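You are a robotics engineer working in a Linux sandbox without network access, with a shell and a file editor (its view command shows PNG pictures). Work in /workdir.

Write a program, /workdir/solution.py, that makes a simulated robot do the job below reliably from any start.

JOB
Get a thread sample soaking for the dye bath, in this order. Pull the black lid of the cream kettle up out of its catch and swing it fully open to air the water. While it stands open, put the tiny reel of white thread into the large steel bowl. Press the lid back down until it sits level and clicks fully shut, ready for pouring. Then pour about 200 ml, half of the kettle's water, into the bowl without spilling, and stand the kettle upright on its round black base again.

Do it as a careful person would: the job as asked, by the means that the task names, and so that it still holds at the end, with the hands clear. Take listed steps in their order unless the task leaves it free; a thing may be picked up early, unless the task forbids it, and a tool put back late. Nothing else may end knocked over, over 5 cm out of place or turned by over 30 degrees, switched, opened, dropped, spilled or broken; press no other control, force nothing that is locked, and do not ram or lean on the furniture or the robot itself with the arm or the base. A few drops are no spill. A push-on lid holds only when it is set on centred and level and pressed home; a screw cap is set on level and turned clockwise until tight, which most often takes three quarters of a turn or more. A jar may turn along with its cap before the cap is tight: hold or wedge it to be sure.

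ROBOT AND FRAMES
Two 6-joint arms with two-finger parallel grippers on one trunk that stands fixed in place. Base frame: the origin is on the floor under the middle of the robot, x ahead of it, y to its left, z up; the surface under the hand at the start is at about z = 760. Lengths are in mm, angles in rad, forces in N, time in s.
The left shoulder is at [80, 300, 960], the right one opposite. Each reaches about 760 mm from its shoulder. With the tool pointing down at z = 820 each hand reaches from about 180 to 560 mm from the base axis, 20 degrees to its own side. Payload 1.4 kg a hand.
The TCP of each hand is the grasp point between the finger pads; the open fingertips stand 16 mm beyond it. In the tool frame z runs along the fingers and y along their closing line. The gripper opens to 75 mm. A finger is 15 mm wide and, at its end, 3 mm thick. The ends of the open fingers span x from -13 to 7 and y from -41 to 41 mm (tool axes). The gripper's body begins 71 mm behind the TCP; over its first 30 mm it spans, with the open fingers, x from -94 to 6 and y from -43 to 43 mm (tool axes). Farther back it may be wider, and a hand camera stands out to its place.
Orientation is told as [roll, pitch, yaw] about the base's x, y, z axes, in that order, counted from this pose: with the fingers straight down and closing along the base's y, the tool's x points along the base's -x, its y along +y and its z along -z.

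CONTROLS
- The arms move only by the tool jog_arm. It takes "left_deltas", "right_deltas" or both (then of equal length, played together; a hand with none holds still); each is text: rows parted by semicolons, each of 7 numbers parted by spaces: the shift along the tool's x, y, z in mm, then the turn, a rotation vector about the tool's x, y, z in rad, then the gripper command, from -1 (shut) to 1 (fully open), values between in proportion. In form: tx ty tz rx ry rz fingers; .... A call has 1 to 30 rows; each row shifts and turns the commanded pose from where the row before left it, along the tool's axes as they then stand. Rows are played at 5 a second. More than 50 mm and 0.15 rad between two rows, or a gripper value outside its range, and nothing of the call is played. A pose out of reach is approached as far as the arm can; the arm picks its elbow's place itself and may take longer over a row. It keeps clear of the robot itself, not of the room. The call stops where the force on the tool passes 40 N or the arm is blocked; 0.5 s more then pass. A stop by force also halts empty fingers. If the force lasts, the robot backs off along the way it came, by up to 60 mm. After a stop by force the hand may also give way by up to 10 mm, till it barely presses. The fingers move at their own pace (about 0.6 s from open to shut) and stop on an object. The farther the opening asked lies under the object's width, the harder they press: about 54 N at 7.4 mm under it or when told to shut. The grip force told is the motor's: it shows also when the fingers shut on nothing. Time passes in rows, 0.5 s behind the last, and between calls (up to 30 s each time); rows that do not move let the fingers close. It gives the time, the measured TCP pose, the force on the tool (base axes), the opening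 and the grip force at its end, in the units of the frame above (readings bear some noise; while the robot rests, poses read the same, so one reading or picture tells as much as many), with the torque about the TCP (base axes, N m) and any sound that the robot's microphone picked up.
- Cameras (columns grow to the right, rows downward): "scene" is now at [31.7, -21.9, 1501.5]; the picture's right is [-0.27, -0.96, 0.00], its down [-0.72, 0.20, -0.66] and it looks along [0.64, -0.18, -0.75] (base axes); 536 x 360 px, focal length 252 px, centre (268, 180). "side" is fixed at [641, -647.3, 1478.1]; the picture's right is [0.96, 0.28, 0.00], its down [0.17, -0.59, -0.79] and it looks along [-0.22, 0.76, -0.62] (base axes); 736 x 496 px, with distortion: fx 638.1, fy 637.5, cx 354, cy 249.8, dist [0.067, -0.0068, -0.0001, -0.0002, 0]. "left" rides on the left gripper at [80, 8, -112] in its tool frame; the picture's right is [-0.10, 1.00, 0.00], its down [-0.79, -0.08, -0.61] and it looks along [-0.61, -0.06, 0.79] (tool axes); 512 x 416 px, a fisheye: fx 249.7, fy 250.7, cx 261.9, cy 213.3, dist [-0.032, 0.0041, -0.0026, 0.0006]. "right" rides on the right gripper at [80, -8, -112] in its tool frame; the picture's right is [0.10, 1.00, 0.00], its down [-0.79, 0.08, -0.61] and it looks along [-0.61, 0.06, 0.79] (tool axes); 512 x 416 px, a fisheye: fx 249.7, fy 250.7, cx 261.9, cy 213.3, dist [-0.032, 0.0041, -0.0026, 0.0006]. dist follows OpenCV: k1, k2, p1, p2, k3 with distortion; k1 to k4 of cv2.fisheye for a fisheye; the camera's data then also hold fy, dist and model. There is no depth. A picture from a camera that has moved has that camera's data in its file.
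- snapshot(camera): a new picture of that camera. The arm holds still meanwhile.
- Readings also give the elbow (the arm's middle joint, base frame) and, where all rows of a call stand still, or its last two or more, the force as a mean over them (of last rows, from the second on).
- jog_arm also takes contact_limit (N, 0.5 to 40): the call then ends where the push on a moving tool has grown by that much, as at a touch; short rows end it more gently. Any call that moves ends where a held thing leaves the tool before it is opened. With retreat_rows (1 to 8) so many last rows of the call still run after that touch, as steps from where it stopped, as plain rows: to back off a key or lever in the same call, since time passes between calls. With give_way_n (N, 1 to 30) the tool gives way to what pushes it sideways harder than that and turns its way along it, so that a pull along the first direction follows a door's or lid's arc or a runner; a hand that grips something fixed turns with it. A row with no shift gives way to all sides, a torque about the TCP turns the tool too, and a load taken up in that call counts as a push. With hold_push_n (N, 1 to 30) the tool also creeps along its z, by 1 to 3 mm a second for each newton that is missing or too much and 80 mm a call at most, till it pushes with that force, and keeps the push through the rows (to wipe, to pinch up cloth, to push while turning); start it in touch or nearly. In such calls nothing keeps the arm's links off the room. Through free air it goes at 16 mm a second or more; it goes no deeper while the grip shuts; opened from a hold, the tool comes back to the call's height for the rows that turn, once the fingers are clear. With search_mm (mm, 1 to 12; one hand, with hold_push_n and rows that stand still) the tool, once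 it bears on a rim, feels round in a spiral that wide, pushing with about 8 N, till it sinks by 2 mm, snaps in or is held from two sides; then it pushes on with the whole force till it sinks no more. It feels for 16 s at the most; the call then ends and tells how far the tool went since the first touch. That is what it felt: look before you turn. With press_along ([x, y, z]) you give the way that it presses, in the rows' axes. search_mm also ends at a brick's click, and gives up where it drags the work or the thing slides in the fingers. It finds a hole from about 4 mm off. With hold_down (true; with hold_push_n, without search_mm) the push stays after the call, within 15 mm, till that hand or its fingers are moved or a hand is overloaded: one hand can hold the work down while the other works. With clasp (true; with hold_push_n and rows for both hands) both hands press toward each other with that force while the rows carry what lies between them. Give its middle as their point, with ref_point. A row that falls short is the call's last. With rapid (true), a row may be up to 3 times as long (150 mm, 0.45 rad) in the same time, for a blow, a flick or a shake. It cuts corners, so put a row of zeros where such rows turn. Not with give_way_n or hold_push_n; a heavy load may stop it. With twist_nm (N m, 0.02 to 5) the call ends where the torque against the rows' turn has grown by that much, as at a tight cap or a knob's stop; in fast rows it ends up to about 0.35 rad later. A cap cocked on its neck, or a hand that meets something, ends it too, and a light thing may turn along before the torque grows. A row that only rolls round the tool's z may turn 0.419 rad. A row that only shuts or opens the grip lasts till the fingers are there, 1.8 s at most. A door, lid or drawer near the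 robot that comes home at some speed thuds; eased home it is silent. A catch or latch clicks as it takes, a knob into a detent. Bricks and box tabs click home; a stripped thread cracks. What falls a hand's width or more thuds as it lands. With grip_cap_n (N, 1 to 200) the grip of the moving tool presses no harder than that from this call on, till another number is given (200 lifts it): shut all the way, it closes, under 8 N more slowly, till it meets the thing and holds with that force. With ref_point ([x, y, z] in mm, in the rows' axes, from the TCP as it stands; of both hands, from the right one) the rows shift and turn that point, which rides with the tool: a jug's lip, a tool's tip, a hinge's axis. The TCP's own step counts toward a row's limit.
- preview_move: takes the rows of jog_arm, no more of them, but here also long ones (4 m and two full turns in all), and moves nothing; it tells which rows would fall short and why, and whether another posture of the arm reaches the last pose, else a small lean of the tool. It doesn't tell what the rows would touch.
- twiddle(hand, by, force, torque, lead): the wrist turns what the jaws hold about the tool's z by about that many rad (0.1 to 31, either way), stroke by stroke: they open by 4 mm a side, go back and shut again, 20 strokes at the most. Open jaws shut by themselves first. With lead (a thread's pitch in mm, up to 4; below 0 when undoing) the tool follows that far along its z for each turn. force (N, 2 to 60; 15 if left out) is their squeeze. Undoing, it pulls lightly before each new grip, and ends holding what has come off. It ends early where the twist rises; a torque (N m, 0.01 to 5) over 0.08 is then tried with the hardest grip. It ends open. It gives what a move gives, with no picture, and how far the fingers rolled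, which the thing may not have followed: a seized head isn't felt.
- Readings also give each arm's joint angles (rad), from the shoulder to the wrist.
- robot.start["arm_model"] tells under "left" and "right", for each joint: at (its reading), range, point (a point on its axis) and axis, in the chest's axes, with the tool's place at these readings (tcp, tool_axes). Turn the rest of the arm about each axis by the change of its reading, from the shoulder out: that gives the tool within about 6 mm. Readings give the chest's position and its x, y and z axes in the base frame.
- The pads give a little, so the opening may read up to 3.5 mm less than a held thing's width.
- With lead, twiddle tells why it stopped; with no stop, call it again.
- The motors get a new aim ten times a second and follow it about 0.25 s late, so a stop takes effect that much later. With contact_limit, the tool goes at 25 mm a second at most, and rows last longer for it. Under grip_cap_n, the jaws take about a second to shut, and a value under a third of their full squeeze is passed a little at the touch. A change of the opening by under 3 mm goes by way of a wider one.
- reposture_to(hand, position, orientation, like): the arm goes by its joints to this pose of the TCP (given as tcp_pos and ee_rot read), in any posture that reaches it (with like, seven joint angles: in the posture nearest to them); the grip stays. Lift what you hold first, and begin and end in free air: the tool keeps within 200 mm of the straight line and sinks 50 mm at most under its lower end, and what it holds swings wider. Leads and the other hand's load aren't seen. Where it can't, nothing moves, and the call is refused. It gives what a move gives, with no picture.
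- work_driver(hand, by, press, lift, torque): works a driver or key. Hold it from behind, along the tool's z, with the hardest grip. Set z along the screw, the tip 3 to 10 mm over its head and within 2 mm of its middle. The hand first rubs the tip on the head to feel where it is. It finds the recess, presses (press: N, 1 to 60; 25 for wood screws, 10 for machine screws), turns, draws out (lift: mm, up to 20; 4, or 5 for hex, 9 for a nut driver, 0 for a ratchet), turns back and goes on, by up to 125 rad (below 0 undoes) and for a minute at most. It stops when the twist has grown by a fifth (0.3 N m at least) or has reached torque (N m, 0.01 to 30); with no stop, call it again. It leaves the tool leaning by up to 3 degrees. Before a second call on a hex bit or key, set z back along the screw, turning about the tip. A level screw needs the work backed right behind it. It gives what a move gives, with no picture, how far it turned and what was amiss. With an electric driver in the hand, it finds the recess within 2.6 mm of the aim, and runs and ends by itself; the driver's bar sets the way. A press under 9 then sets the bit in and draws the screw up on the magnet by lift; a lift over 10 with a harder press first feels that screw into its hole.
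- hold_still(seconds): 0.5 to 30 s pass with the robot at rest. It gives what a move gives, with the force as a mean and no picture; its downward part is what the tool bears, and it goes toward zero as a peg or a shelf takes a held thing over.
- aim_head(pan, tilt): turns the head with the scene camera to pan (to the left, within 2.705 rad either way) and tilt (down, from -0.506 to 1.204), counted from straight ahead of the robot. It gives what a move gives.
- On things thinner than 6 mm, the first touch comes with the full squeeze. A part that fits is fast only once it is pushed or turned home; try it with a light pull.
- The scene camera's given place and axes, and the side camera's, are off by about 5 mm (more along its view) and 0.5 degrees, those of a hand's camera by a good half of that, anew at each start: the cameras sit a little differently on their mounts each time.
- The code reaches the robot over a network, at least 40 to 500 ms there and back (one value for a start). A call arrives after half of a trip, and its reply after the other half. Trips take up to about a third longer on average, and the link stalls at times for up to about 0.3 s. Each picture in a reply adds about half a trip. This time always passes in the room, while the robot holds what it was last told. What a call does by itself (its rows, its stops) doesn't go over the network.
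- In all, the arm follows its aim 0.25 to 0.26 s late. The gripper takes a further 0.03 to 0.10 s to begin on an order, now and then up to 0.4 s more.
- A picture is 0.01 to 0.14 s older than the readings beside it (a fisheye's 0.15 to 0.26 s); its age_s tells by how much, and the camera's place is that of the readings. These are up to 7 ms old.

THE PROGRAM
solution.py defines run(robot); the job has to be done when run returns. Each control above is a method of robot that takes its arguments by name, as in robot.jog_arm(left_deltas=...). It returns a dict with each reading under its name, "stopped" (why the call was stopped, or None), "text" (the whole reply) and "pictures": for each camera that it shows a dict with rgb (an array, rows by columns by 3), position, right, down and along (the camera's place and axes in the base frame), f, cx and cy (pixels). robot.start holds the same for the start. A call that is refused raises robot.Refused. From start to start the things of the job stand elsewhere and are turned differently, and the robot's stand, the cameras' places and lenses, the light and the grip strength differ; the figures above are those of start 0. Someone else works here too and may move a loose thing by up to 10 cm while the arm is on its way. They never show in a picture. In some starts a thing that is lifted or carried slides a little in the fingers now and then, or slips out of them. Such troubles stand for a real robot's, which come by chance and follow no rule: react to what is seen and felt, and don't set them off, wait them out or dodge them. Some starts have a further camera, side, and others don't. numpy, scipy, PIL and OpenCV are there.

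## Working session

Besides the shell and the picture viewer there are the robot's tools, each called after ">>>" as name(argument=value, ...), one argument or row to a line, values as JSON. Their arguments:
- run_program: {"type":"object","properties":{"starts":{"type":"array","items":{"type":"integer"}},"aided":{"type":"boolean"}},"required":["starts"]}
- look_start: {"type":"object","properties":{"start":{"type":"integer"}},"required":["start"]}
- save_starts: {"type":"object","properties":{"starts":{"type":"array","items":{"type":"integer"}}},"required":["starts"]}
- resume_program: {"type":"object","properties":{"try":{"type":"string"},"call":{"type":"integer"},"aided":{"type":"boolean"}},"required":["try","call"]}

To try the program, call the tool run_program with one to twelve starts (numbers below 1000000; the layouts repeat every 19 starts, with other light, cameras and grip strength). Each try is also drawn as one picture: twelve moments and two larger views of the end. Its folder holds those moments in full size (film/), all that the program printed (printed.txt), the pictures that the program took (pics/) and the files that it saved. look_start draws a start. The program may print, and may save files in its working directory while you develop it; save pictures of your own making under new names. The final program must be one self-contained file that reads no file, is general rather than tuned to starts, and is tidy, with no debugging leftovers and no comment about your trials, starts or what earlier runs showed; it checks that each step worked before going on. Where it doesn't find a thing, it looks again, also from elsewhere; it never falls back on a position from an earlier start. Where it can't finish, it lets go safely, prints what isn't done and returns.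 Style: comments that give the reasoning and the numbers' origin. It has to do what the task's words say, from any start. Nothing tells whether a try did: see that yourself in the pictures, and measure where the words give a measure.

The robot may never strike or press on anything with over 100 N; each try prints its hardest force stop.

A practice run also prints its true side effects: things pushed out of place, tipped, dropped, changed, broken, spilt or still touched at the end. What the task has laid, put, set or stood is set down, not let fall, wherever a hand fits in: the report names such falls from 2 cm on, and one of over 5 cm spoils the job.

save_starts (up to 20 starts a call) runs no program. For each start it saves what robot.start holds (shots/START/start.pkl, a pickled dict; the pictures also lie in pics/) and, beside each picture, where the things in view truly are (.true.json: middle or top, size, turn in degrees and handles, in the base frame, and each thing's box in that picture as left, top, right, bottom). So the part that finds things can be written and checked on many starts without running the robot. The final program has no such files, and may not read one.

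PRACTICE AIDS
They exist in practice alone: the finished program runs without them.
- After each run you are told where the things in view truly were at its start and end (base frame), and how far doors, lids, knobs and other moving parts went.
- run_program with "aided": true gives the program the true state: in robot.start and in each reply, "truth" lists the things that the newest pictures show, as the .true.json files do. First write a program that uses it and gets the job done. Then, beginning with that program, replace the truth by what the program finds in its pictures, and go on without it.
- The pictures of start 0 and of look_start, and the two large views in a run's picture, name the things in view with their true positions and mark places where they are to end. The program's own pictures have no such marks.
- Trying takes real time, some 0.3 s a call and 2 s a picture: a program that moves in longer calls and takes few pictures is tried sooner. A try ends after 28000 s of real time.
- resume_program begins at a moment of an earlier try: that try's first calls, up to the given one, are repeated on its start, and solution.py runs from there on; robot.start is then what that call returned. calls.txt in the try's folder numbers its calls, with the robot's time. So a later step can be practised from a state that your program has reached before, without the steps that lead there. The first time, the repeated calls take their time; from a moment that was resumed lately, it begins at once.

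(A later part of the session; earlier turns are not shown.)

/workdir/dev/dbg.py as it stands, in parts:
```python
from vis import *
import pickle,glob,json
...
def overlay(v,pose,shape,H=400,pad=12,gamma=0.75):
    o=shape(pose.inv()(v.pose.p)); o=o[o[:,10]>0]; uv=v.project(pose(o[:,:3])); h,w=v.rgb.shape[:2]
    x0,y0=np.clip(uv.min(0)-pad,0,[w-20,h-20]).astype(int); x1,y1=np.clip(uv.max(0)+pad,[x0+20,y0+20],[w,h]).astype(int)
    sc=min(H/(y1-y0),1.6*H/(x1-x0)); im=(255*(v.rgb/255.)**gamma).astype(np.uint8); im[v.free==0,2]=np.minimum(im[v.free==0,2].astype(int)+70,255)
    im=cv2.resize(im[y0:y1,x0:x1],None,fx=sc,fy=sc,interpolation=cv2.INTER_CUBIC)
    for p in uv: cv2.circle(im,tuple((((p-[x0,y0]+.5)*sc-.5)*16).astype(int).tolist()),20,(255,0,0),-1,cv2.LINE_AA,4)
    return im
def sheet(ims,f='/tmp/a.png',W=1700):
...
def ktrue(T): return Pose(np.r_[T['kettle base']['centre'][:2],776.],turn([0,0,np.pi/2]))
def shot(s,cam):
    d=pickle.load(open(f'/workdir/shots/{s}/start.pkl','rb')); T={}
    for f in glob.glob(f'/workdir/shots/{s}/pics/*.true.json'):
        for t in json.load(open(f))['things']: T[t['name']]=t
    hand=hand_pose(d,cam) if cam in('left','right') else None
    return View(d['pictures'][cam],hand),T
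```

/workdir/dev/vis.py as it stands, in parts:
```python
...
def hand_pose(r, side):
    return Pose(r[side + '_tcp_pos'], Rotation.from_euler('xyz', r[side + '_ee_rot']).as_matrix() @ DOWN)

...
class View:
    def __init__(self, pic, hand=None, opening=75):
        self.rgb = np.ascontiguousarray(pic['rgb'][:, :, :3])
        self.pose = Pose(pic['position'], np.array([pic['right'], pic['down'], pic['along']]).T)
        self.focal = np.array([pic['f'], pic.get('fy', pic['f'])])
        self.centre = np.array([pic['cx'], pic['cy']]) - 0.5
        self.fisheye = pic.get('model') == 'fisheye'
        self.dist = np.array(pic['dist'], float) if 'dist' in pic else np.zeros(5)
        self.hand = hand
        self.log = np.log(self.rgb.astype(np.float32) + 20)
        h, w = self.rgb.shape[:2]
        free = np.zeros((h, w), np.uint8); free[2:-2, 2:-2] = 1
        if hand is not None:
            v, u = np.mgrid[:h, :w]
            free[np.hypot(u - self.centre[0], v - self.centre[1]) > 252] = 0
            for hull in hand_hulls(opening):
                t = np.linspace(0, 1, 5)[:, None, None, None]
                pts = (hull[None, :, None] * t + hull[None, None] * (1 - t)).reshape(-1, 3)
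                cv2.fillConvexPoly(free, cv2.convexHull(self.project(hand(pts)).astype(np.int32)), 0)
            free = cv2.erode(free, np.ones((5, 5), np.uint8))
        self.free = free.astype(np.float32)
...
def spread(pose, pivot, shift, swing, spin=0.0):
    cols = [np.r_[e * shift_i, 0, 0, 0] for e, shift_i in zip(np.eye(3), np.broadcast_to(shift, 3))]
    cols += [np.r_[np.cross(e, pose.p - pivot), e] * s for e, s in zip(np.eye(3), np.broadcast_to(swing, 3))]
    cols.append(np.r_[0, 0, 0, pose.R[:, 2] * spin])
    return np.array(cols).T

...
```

View /tmp/a.png

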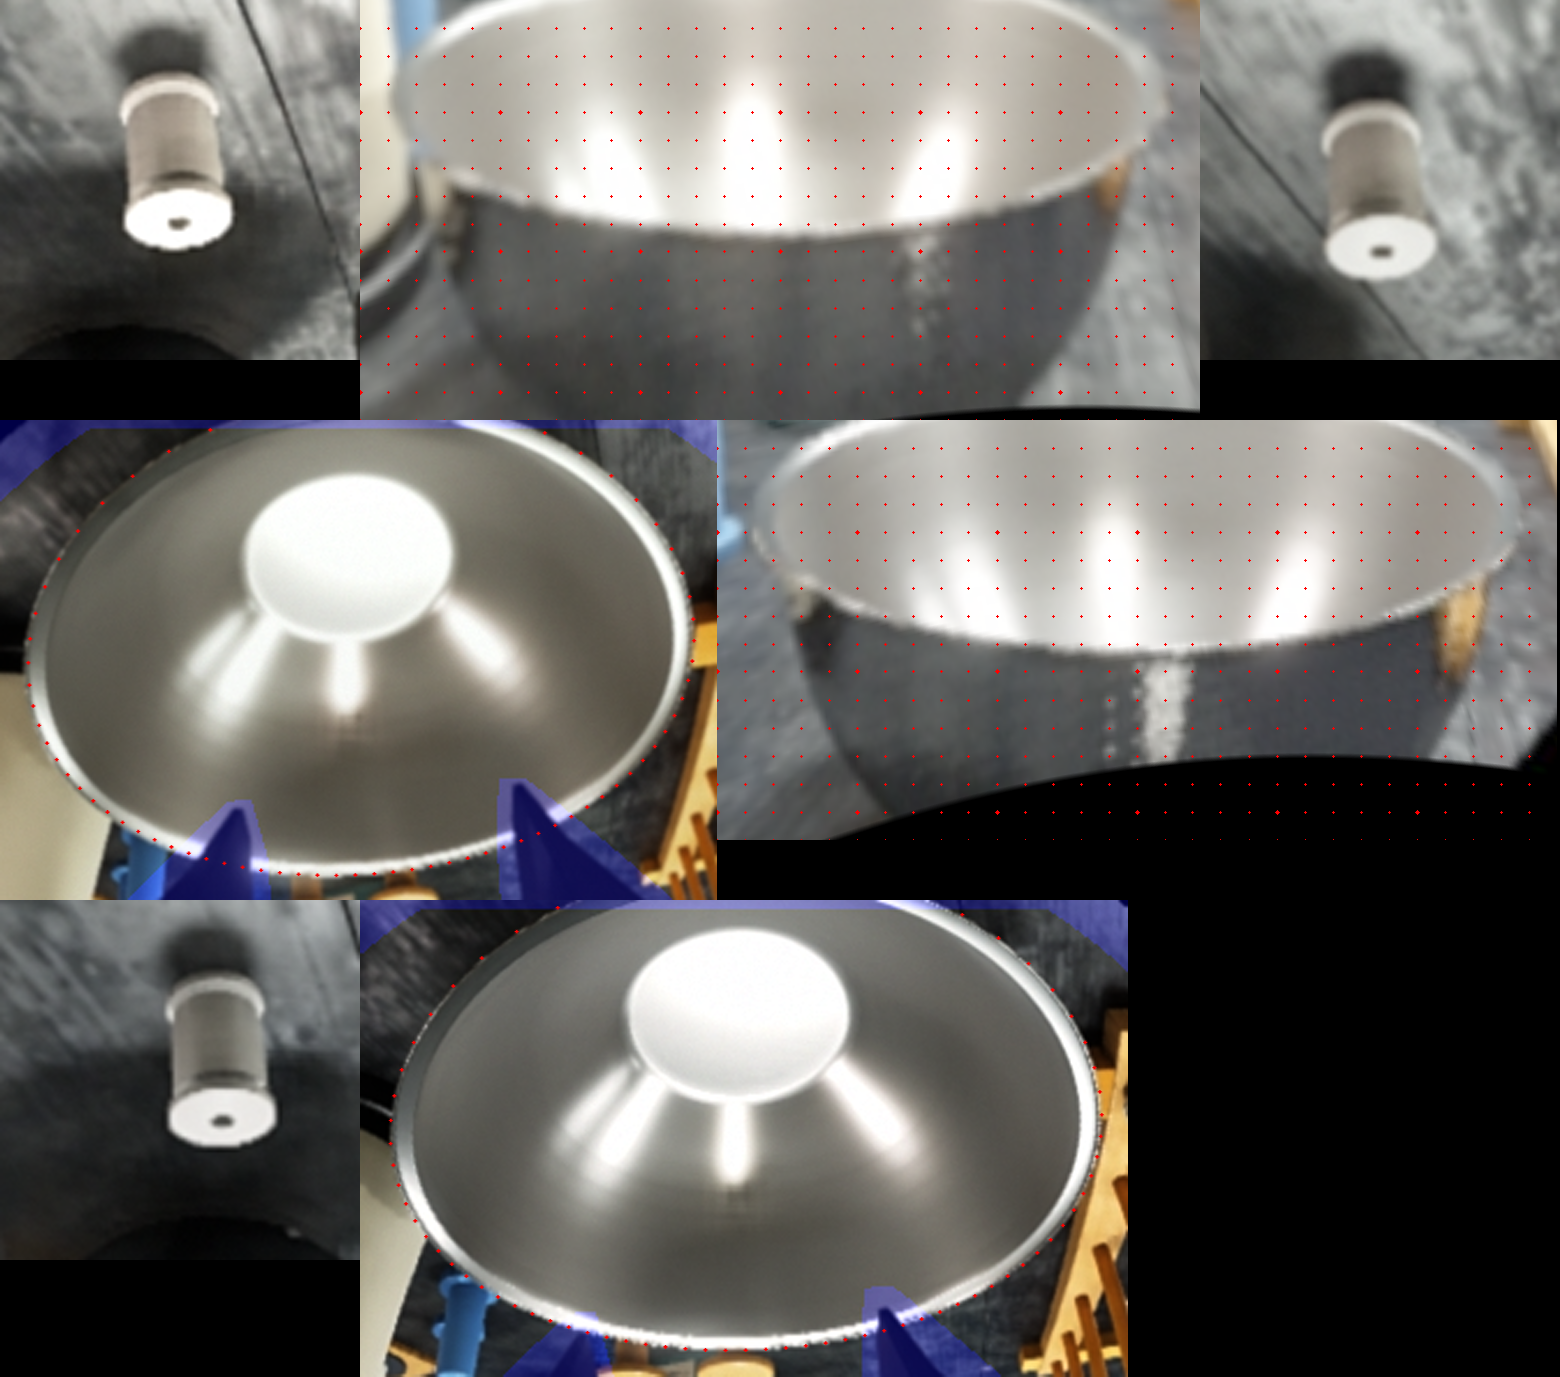

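```bash
cd /workdir/dev && cat > p1.py <<'EOF'
import cv2
import numpy as np
from scipy.spatial.transform import Rotation

deg = np.radians
UP = np.array([0.0, 0.0, 1.0])
TABLE = 760.0                       # the work surface, from the task sheet


class Failed(Exception):
    """A step cannot be finished; the text says why."""


# ------------------------------------------------------------------ geometry

def unit(v):
    v = np.asarray(v, float)
    return v / (np.linalg.norm(v, axis=-1, keepdims=True) + 1e-12)


def turn(vector):
    return Rotation.from_rotvec(np.asarray(vector, float)).as_matrix()


class Pose:
    """A place and an orientation. A change of pose is six numbers: shift and turn, in base axes."""

    def __init__(self, p=(0, 0, 0), R=np.eye(3)):
        self.p, self.R = np.array(p, float), np.array(R, float)

    def __matmul__(self, other):
        return Pose(self.p + self.R @ other.p, self.R @ other.R)

    def __call__(self, points):
        return np.asarray(points, float) @ self.R.T + self.p

    def inv(self):
        return Pose(-self.R.T @ self.p, self.R.T)

    def moved(self, change):
        return Pose(self.p + change[:3], turn(change[3:]) @ self.R)

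    def minus(self, other):
        return np.r_[self.p - other.p, Rotation.from_matrix(self.R @ other.R.T).as_rotvec()]

    def shifted(self, shift):
        return Pose(self.p + shift, self.R)

    def back(self, mm):
        """A tool pose drawn back along its fingers."""
        return self.shifted(-mm * self.R[:, 2])

    def yaw(self):
        return np.arctan2(self.R[1, 0] - self.R[0, 1], self.R[0, 0] + self.R[1, 1])

    def lean(self):
        return np.arccos(np.clip(self.R[2, 2], -1, 1))


def standing(x, y, z, yaw=0.0):
    return Pose((x, y, z), turn(UP * yaw))


def pointing(pitch, yaw):
    """Tool axes: fingers `pitch` below level towards `yaw`, closing level, camera underneath."""
    return turn(UP * yaw) @ turn((0, pitch - np.pi / 2, 0)) @ np.diag([-1.0, 1.0, -1.0])


def hand_solids(opening):
    """The gripper as convex pieces in the tool frame, from the task sheet and its own camera."""
    solids = [[(x, y, z) for x in (-96, 10) for y in (-50, 50) for z in (-72, -90)],      # rails
              [(x, y, z) for x in (-96, -45) for y in (-50, 50) for z in (-52, -72)],     # slides
              [(x, y, z) for x in (-75, -10) for y in (-33, 33) for z in (-90, -190)]]    # motors
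    wedge = ((-13, 0, 16), (7, 0, 16), (-13, 3, 16), (7, 3, 16), (-62, 0, -42), (-62, 20, -55),
             (12, 0, -66), (12, 25, -58), (12, 25, -70), (-62, 0, -70), (-62, 25, -70))
    solids += [[(x, s * (opening / 2 + y), z) for x, y, z in wedge] for s in (-1, 1)]
    return [np.array(s, float) for s in solids]


def fill(solid):
    """Points all over a convex piece: along the lines between any two of its corners."""
    t = np.linspace(0, 1, 5)[:, None, None, None]
    return np.unique((solid[None, :, None] * t + solid[None, None] * (1 - t)).reshape(-1, 3), axis=0)


# ------------------------------------------------------------------ pictures

class View:
    """A picture with its camera. For a hand's camera `hand` is the tool pose that goes with it."""

    def __init__(self, picture, hand=None, opening=75.0):
        self.rgb = np.ascontiguousarray(picture['rgb'][:, :, :3]).astype(np.float32)
        self.log = np.log(self.rgb + 20)        # ratios of brightness do not depend on exposure
        self.pose = Pose(picture['position'], np.array([picture[k] for k in ('right', 'down', 'along')]).T)
        self.focal = np.array([picture['f'], picture.get('fy', picture['f'])])
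        self.centre = np.array([picture['cx'], picture['cy']]) - 0.5
        self.fisheye = picture.get('model') == 'fisheye'
        self.dist = np.array(picture['dist'] if self.fisheye else np.zeros(4), float)
        self.hand = hand
        free = np.zeros(self.rgb.shape[:2], np.uint8)
        free[2:-2, 2:-2] = 1
        if hand is not None:                    # the fisheye's dark corners and the gripper hide things
            v, u = np.indices(free.shape)
            free[np.hypot(u - self.centre[0], v - self.centre[1]) > 252] = 0
            for solid in hand_solids(opening):
                cv2.fillConvexPoly(free, cv2.convexHull(self.project(hand(fill(solid))).astype(np.int32)), 0)
            free = cv2.erode(free, np.ones((5, 5), np.uint8))
        self.free = free.astype(np.float32)

    def project(self, points):
        c = (np.asarray(points, float) - self.pose.p) @ self.pose.R
        r = np.hypot(c[..., 0], c[..., 1]) + 1e-9
        if self.fisheye:
            a, k = np.arctan2(r, c[..., 2]), self.dist
            a2 = a * a
            a = a * (1 + a2 * (k[0] + a2 * (k[1] + a2 * (k[2] + a2 * k[3]))))
        else:
            a = r / np.maximum(c[..., 2], 1.0)
        return c[..., :2] * (a / r)[..., None] * self.focal + self.centre


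def sample(image, uv):
    """Bilinear values at any array of pixel places, zero outside (cv2.remap wants a 2-D map)."""
    flat = np.asarray(uv, np.float32).reshape(-1, 2)
    grid = np.r_[flat, np.zeros((-len(flat) % 1024, 2), np.float32)].reshape(-1, 1024, 2)
    values = cv2.remap(image, grid, None, cv2.INTER_LINEAR).reshape((-1,) + image.shape[2:])
    return values[:len(flat)].reshape(uv.shape[:-1] + image.shape[2:])


# A thing is known by its shape: a function that gives, for an eye in the thing's own frame, the
# edges that this eye sees. Each row holds a point, the edge's direction, the way out of the thing,
# a sign (1: brighter inside, -1: darker inside, 0: either) and a weight.

def curve(points, out, sign, weight=1.0):
    n = len(points)
    return np.c_[points, unit(np.gradient(points, axis=0)), np.broadcast_to(out, (n, 3)),
                 np.full(n, sign), np.full(n, weight)]


def arc(r, z, start=0.0, end=2 * np.pi, n=32):
    a = start + (end - start) * (np.arange(n) + 0.5) / n
    return np.c_[r * np.cos(a), r * np.sin(a), np.full(n, float(z))]


def circle(r, z, sign, weight=1.0, start=0.0, end=2 * np.pi, n=32):
    points = arc(r, z, start, end, n)
    return curve(points, points * (1, 1, 0), sign, weight)


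def flanks(eye, low, high, n, sign, weight=1.0):
    """The two edges of a cone between the (radius, height) pairs, and the angles where they lie."""
    r_eye = low[0] + (high[0] - low[0]) * (eye[2] - low[1]) / (high[1] - low[1])
    half = np.arccos(np.clip(r_eye / (np.hypot(eye[0], eye[1]) + 1e-9), -1, 1))
    angles = np.arctan2(eye[1], eye[0]) + np.array([-half, half])
    r, z = np.linspace(low, high, n).T
    return [curve(np.c_[r * np.cos(a), r * np.sin(a), z], (np.cos(a), np.sin(a), 0), sign, weight)
            for a in angles], angles


def silhouette(eye, solid, n, sign, weight=1.0):
    """The outline of a convex solid that is given by points on it."""
    middle = solid.mean(0)
    axes = np.linalg.svd((middle - eye)[None])[2]
    seen = (solid - eye) @ axes.T
    flat = seen[:, 1:] / seen[:, :1]
    loop = cv2.convexHull(flat.astype(np.float32), returnPoints=False)[:, 0]
    loop = np.r_[loop, loop[0]]
    way = np.r_[0, np.cumsum(np.linalg.norm(np.diff(flat[loop], axis=0), axis=1))]
    at = way[-1] * (np.arange(n) + 0.5) / n
    points = np.stack([np.interp(at, way, solid[loop, i]) for i in range(3)], 1)
    return curve(points, points - middle, sign, weight)


def placed(edges, pose):
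    return np.c_[pose(edges[:, :3]), edges[:, 3:6] @ pose.R.T, edges[:, 6:9] @ pose.R.T, edges[:, 9:]]


def in_picture(view, edges):
    """Pixel places of edges given in the base frame, and their outward normals in the picture."""
    uv = view.project(edges[:, :3])
    along = unit(view.project(edges[:, :3] + 0.1 * edges[:, 3:6]) - uv)
    normal = np.c_[-along[:, 1], along[:, 0]]
    out = view.project(edges[:, :3] + 0.1 * unit(edges[:, 6:9])) - uv
    return uv, normal * np.where((out * normal).sum(1) < 0, -1, 1)[:, None]


def contrast(inner, outer, sign):
    """How well two colours fit an edge of this sign; a change of hue counts for unsigned ones."""
    d = inner - outer
    bright = (d[..., 0] + d[..., 1] + d[..., 2]) / 3
    return np.where(sign == 0, np.abs(bright) + np.abs(d[..., 0] - d[..., 2]), sign * bright)


def doubt(pose, pivot, shift, swing, slide=0.0, spin=0.0):
    """Columns of likely pose changes: the camera's own shift and its swing about `pivot`, and the
    thing's slide over the table and spin about its axis."""
    columns = [np.r_[e * np.hypot(shift, slide * (1 - e[2])), 0, 0, 0] for e in np.eye(3)]
    columns += [np.r_[np.cross(e, pose.p - pivot), e] * swing for e in np.eye(3)]
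    return np.array(columns + [np.r_[0, 0, 0, pose.R[:, 2] * spin]]).T


def edge_score(view, image, points, edges, normal, gap):
    """Mean contrast across the edges, for many placings (first axis of `points`) at once."""
    uv = view.project(points)
    inner, outer = uv - gap * normal, uv + gap * normal
    seen = sample(view.free, inner) * sample(view.free, outer)
    # Capping keeps one strong edge from outvoting the shape; hidden points get a small flat vote.
    votes = np.clip(contrast(sample(image, inner), sample(image, outer), edges[:, 9]), -0.5, 0.5)
    return (votes * seen + 0.15 * (1 - seen)) @ edges[:, 10] / edges[:, 10].sum()


def search(view, shape, guess, spread, width, n=1200):
    """Coarse fit: draw poses from `spread`, keep the best and narrow down, from blurred to sharp.
    Contrast is taken no farther from an edge than `width`, half the thing's thinnest main part."""
    rng = np.random.default_rng(0)
    k = spread.shape[1]
    draws, best = rng.normal(size=(3 * n, k)), guess
    draws[0] = 0
    for gap in (14, 9, 6, 4, 2.5):
        edges = shape(best.inv()(view.pose.p))
        now = placed(edges, best)
        gaps = np.clip(width * view.focal[0] / np.linalg.norm(now[:, :3] - view.pose.p, axis=1), 1.5, gap)
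        image = cv2.GaussianBlur(view.log, (0, 0), np.median(gaps) / 2)
        changes = draws @ spread.T
        points = edges[:, :3] @ (turn(changes[:, 3:]) @ guess.R).transpose(0, 2, 1)
        points += (guess.p + changes[:, :3])[:, None]
        score = edge_score(view, image, points, edges, in_picture(view, now)[1], gaps[:, None])
        top = draws[np.argsort(0.0015 * (draws ** 2).sum(1) - score)[:40]]
        best = guess.moved(spread @ top[0])
        scatter = rng.multivariate_normal(np.zeros(k), 0.25 * np.cov(top.T) + 0.002 * np.eye(k), n)
        draws = top[(40 * rng.random(n) ** 2).astype(int)] + scatter
        draws[:5] = top[:5]
    return best


def find_edges(view, edges, reach):
    """For each edge point the offset (pixels, outward) to the best true edge within `reach`."""
    uv, normal = in_picture(view, edges)
    steps = np.arange(-reach - 1.5, reach + 1.6, 0.5)
    line = uv[:, None] + steps[:, None] * normal[:, None]
    aside = np.c_[normal[:, 1], -normal[:, 0]][:, None]
    profile = np.sqrt(sum(sample(view.rgb, line + k * aside) for k in (-1, 0, 1)) / 3 + 20) / 5
    steps = steps[2:-2]
    c = contrast(profile[:, :-4], profile[:, 4:], edges[:, 9:10]) * (sample(view.free, line[:, 2:-2]) > 0.99)
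    peak = (c[:, 1:-1] >= c[:, :-2]) & (c[:, 1:-1] > c[:, 2:])
    merit = np.minimum(c[:, 1:-1], 0.35) * peak * np.exp(-0.8 * (steps[1:-1] / reach) ** 2)
    i, j = np.arange(len(edges)), merit.argmax(1) + 1
    before, at, after = c[i, j - 1], c[i, j], c[i, j + 1]
    offset = steps[j] + 0.25 * np.clip((before - after) / np.minimum(before - 2 * at + after, -1e-6), -1, 1)
    seen = sample(view.free, uv) > 0.99
    strength = np.clip((at - 0.04) / 0.15, 0, 1) * (merit[i, j - 1] > 0) * seen
    return uv, normal, offset, strength, seen


def agreement(view, shape, pose):
    """The share of the shape's edges that the picture shows within about a pixel. A shape that is
    mostly out of sight cannot score."""
    edges = placed(shape(pose.inv()(view.pose.p)), pose)
    _, _, offset, strength, seen = find_edges(view, edges, 2)
    hits = np.minimum(2 * strength, 1) * np.exp(-0.4 * offset ** 2)
    return hits @ edges[:, 10] / max(seen @ edges[:, 10], 0.5 * edges[:, 10].sum())


def refine(view, shape, pose, guess, spread, reaches=(5, 4, 3, 3, 2, 2, 2)):
    """Fine fit: robust least squares of the shape onto the nearest edges, held by the guess."""
    hold = np.linalg.inv(spread @ spread.T + np.diag([1e-4] * 3 + [1e-8] * 3))
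    for reach in reaches:
        edges = placed(shape(pose.inv()(view.pose.p)), pose)
        uv, normal, offset, strength, _ = find_edges(view, edges, reach)
        slope = np.stack([((view.project(edges[:, :3] + 0.1 * e) - uv) * normal).sum(1) * 10 for e in np.eye(3)], 1)
        J = np.c_[slope, np.cross(edges[:, :3] - pose.p, slope)]
        change = np.zeros(6)
        for _ in range(4):
            w = strength * edges[:, 10] / (1 + ((offset - J @ change) / (0.4 * reach)) ** 2) ** 2
            change = np.linalg.solve((J.T * w) @ J + hold, (J.T * w) @ offset - hold @ pose.minus(guess))
        pose = pose.moved(change)
    return pose


def fit(view, shape, guess, spread, width):
    """The pose of a thing near `guess` and how well it agrees with the picture."""
    poses = [refine(view, shape, start, guess, spread) for start in (search(view, shape, guess, spread, width), guess)]
    return max(((pose, agreement(view, shape, pose)) for pose in poses), key=lambda found: found[1])


def sweep(view, shape, pose, step, gap, count):
    """Slide a shape, posed as given, all over the table; the best places, best first."""
    image = cv2.GaussianBlur(view.log, (0, 0), gap / 2)
    tile = np.arange(-50 + step / 2, 50, step)
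    shifts = np.stack(np.meshgrid(tile, tile, [0.0]), -1).reshape(-1, 3)
    places, scores = [], []
    for x in np.arange(250, 851, 100):          # all that the arms can reach, and a margin
        for y in np.arange(-550, 551, 100):     # edges look much the same within one tile
            middle = Pose((x, y, pose.p[2]), pose.R)
            edges = placed(shape(middle.inv()(view.pose.p)), middle)
            normal = in_picture(view, edges)[1]
            scores.append(edge_score(view, image, edges[:, :3] + shifts[:, None], edges, normal, gap))
            places.append(middle.p + shifts)
    places, scores = np.vstack(places), np.concatenate(scores)
    found = []
    for _ in range(count):
        found.append(Pose(places[scores.argmax()], pose.R))
        scores[np.linalg.norm(places - found[-1].p, axis=1) < 4 * step] = -1
    return found

EOF
cat > p2.py <<'EOF'

# ------------------------------------------------------------------ the things
# Their sizes were measured in pictures. The kettle's frame lies in the middle of its underside,
# with x towards the spout; the bowl's under its middle; the reel's in its middle, z along its hole.

SEAT = TABLE + 16                   # the kettle's underside when it stands on its base
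HINGE = np.array([-62.0, 0.0, 198.0])
KNOB = np.array([13.0, 0.0, 222.5])
LID_OPEN = deg(82)                  # the hinge's stop
LIP = np.array([80.0, 0.0, 195.0])
RIM, RIM_Z, FLOOR, FLOOR_Z = 128.0, 124.0, 45.0, 4.0        # the bowl
REEL_R, REEL_HALF = 14.0, 21.5

LID_SOLID = np.vstack([arc(r, z, n=48) for r, z in ((58.5, 197), (58.5, 201), (50, 205), (30, 209), (5, 210.5))])
LID_SOLID[:, 0] = np.minimum(LID_SOLID[:, 0], 38)           # it is cut off short of the spout
KNOB_SOLID = np.vstack([arc(r, z) for r, z in ((8.5, -4.5), (11.6, -2), (11.6, 2), (9.5, 4))]) + KNOB


def kettle_radius(z):
    return 78.7 - 0.11 * (z - 19.4)


def bowl_radius(z):
    return FLOOR + (RIM - 6 - FLOOR) * np.clip(z / RIM_Z, 0, 1) ** 0.7


def handle_line():
    """The handle's middle line: out from the top, down at a slant, and back in."""
    a = np.linspace(0, np.pi / 2, 5)
    x = np.r_[-68, -77, -89 - 29.8 * np.sin(a), np.full(8, -118.8), -89 - 29.8 * np.cos(a), -82]
    z = np.r_[183.3, 183.3, 153.5 + 29.8 * np.cos(a), np.linspace(153.5, 75, 10)[1:-1], 75 - 29.8 * np.sin(a), 45.2]
    x = x - 8.4 * (183.3 - z) / 138 * np.clip((-x - 79) / 40, 0, 1)
    return np.c_[x, 0 * x, z - np.where(z > 120, 6.0, 5.0) * (x + 118.8) / 60]


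def lid_pose(angle):
    """Where the lid stands in the kettle's frame when it is opened by `angle`."""
    return Pose(HINGE, turn((0, -angle, 0))) @ Pose(-HINGE)


def unhidden(edges, eye):
    """Without the edges that the kettle's own body hides."""
    way = edges[:, None, :3] + unit(eye - edges[:, :3])[:, None] * np.array([[4], [10], [20], [35], [55], [80], [110]])
    inside = np.hypot(way[..., 0], way[..., 1]) < kettle_radius(way[..., 2]) - 1.5
    return edges[~(inside & (way[..., 2] > 0) & (way[..., 2] < 196)).any(1)]


def kettle_round(eye):
    """What looks the same however the kettle is turned: the cream cone between its black ends."""
    parts, (a0, a1) = flanks(eye, (kettle_radius(28), 28), (kettle_radius(165), 165), 18, 0)
    foot, top = arc(77.8, 19.4, a0 + 0.1, a1 - 0.1, 24), arc(58.0, 192.7, a0 + 0.1, a1 - 0.1, 24)
    return np.vstack(parts + [curve(foot, -UP, 1), curve(top, UP, 1)])


def kettle_body(eye):
    """The kettle without its lid: cone, black handle and the black frame of the gauge."""
    cone = kettle_round(eye)
    parts = [cone[(cone[:, 2] < 190) | (cone[:, 0] < 36)]]          # the spout bulges out of the rim
    line = handle_line()
    aside = unit(np.cross(np.gradient(line, axis=0), line - eye))
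    parts += [curve(line + s * 10.8 * aside, s * aside, -1) for s in (-1, 1)]
    z = np.linspace(43, 140, 8)
    for s, end in ((-1, 37.6), (1, 145.6)):
        a = 1.35 + s * 0.17 * (kettle_radius(z) / 69) ** 0.19
        parts.append(curve(np.c_[kettle_radius(z) * np.cos(a), kettle_radius(z) * np.sin(a), z], (-s, 0, 0), -1))
        parts.append(curve(arc(kettle_radius(end), end, 1.23, 1.47, 3), s * UP, -1))
    return unhidden(np.vstack(parts), eye)


def lid_shape(angle):
    def shape(eye):
        lid = lid_pose(angle)
        near = lid.inv()(eye)
        plate, knob = silhouette(near, LID_SOLID, 40, 0, 0.5), silhouette(near, KNOB_SOLID, 16, -1)
        return unhidden(placed(np.vstack([plate, knob]), lid), eye)
    return shape


def kettle_shape(angle):
    return lambda eye: np.vstack([kettle_body(eye), lid_shape(angle)(eye)])


def bowl_shape(eye):
    """The bright rim, and the edge of the flat floor as far as it shows over the rim."""
    floor = circle(FLOOR, FLOOR_Z, 1, 0.7, n=32)
    way = floor[:, :3] + (eye - floor[:, :3]) * (RIM_Z - FLOOR_Z) / (eye[2] - FLOOR_Z)
    return np.vstack([circle(RIM, RIM_Z, 1, n=72), floor[np.hypot(way[:, 0], way[:, 1]) < RIM - 12]])


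def reel_shape(eye):
    """The white flange that faces the eye with its hole, the far flange, and the greyer thread."""
    end = REEL_HALF if eye[2] > 0 else -REEL_HALF
    parts, (a0, a1) = flanks(eye, (12.5, -15), (12.5, 15), 5, 0, 0.5)
    near = np.vstack([arc(REEL_R, end), arc(REEL_R, end * 0.88)])
    parts += [silhouette(eye, near, 24, 1), curve(arc(REEL_R, -end, a0, a1, 10), -end * UP, 1)]
    return np.vstack(parts)

EOF
cat > t4.py <<'EOF'
exec(open('p1.py').read()+open('p2.py').read())
from dbg2 import *
import time
ims=[]
for s in range(19):
    v,T=shot(s,'scene'); t=time.time(); out=[]
    c=sweep(v,kettle_round,standing(0,0,SEAT),10,3,4)
    res=[]
    for p in c:
        g=standing(*p.p); B=doubt(g,v.pose.p,4,.006,10,2.0); res.append(fit(v,kettle_shape(0),g,B,9))
    res.sort(key=lambda r:-r[1]); k=res[0][0]
    out+=[k.p-ktrue(T).p,round(np.degrees(k.yaw()),1),np.array([r[1] for r in res])*10]
    c=sweep(v,bowl_shape,standing(0,0,TABLE),10,3,3)
    res=sorted([fit(v,bowl_shape,g,doubt(g,v.pose.p,4,.006,10),9) for g in c],key=lambda r:-r[1]); b=res[0][0]
    out+=['|',b.p-np.r_[T['dye bowl']['centre'][:2],760],np.array([r[1] for r in res])*10]
    c=sweep(v,reel_shape,standing(0,0,TABLE+REEL_HALF),4,1.5,6)
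    out+=['|',[int(np.linalg.norm(g.p-T['thread spool']['centre'])) for g in c]]
    print(s,*out,round(time.time()-t,1),flush=True)
    if s in(0,3,5,11): ims+=[overlay(v,k,kettle_shape(0),300),overlay(v,b,bowl_shape,300)]
sheet(ims)
EOF
python3 - <<'EOF'
s=open('/workdir/dev/dbg.py').read()
s=s.replace("from vis import *","import __main__ as M, numpy as np, cv2\nfrom scipy.spatial.transform import Rotation\nView,Pose,turn=M.View,M.Pose,M.turn\ndef hand_pose(r,side): return Pose(r[side+'_tcp_pos'],Rotation.from_euler('xyz',r[side+'_ee_rot']).as_matrix()@np.diag([-1.,1,-1]))")
open('/workdir/dev/dbg2.py','w').write(s)
EOF
python3 t4.py
```

```text
0 [2.2 9.1 4.4] -12.0 [7.4 5.7 4.9 4.8] | [2.3 6.8 4.6] [7.7 3.8 3.4] | [7, 680, 579, 727, 633, 476] 4.8
1 [-2.6 -8.3  7.5] -12.6 [6.7 5.6 5.4 5.2] | [-0.  -1.3 11.8] [7.  5.1 4.3] | [598, 227, 434, 436, 728, 218] 6.0
2 [-7.1  4.7  8. ] -6.1 [6.8 5.7 4.8 4.4] | [-3.6  2.9  9.1] [7.8 4.2 3.5] | [7, 853, 724, 516, 764, 338] 6.0
3 [-10.7  -3.2   6.6] -14.3 [7.7 4.8 4.6 4.3] | [-9.6 -7.   6.6] [8.2 4.6 4.1] | [3, 865, 355, 738, 773, 556] 5.9
4 [-4.2 -8.8  5.5] -11.8 [7.2 5.3 5.2 4.8] | [ -0.2 -12.3   1.7] [7.1 4.1 3.9] | [12, 607, 434, 247, 508, 647] 6.2
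5 [-4.5 -0.5  8.1] -6.0 [6.9 5.6 5.5 5.2] | [-1.7 -2.9  7.1] [7.5 4.7 3.5] | [2, 731, 246, 877, 647, 803] 4.8
6 [-11.2   5.6   4. ] -14.2 [7.9 5.1 5.1 4.3] | [-7.8  1.9  0.4] [7.6 4.2 4. ] | [644, 7, 607, 457, 504, 661] 4.4
7 [1.3 2.8 5.9] -13.0 [7.6 5.7 5.3 3.5] | [ 4.7 -0.3  5.9] [8.  4.5 4.2] | [702, 587, 476, 516, 617, 219] 4.6
8 [-5.1  1.1  8.1] -12.5 [7.6 5.6 5.6 5.4] | [-1.1 -1.1  4. ] [7.9 3.8 3.6] | [4, 830, 456, 336, 497, 905] 4.0
9 [-13.7   2.9   6.3] -14.0 [7.5 5.6 4.7 4.5] | [-9.4 -0.9  2.6] [7.6 5.7 4.4] | [6, 688, 783, 740, 198, 493] 3.9
10 [-9.7 -8.5  8.1] -13.4 [7.1 4.9 4.8 3. ] | [-8.9 -9.8  9.7] [7.3 4.4 3.4] | [8, 655, 294, 690, 540, 595] 4.4
11 [-9.1  2.   9.2] -7.2 [6.7 5.2 4.7 4.6] | [-7.8  1.  11.8] [7.1 4.2 3.9] | [6, 613, 252, 412, 655, 673] 4.8
12 [-17.9  -0.2   9.6] -14.5 [7.4 5.2 4.9 4.1] | [-14.3  -2.1   9.4] [7.6 5.5 4.4] | [10, 694, 799, 331, 746, 434] 4.2
13 [-6.9  2.6  6.2] -12.6 [7.6 5.1 4.9 4.7] | [-4.  -1.5  2.8] [7.4 4.9 4.6] | [1, 600, 532, 629, 489, 509] 5.8
14 [1.9 2.  6.7] -10.8 [7.1 5.6 5.6 4.3] | [6.  0.1 7.3] [8.  4.3 3.6] | [11, 256, 798, 362, 675, 783] 4.7
15 [-14.1  -2.7   5.1] -11.6 [7.1 5.4 5.3 4.8] | [-9.2 -5.7  1.8] [7.1 4.7 4.7] | [9, 775, 1027, 825, 497, 556] 4.1
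16 [-15.6   4.5   9.2] -13.6 [7.9 5.1 5.  4.7] | [-11.5   1.8   8.2] [7.7 4.6 4.4] | [7, 737, 896, 783, 599, 737] 4.0
17 [-9.   9.3  2.2] -13.3 [7.2 4.8 4.3 3.1] | [-7.6  5.   0.2] [7.4 4.1 3.8] | [6, 350, 708, 786, 310, 848] 4.1
18 [3.5 5.9 7.8] -12.0 [7.1 4.7 4.7 4.6] | [1.3 4.9 8.8] [7.7 3.9 3.8] | [11, 748, 711, 536, 348, 419] 4.1
```

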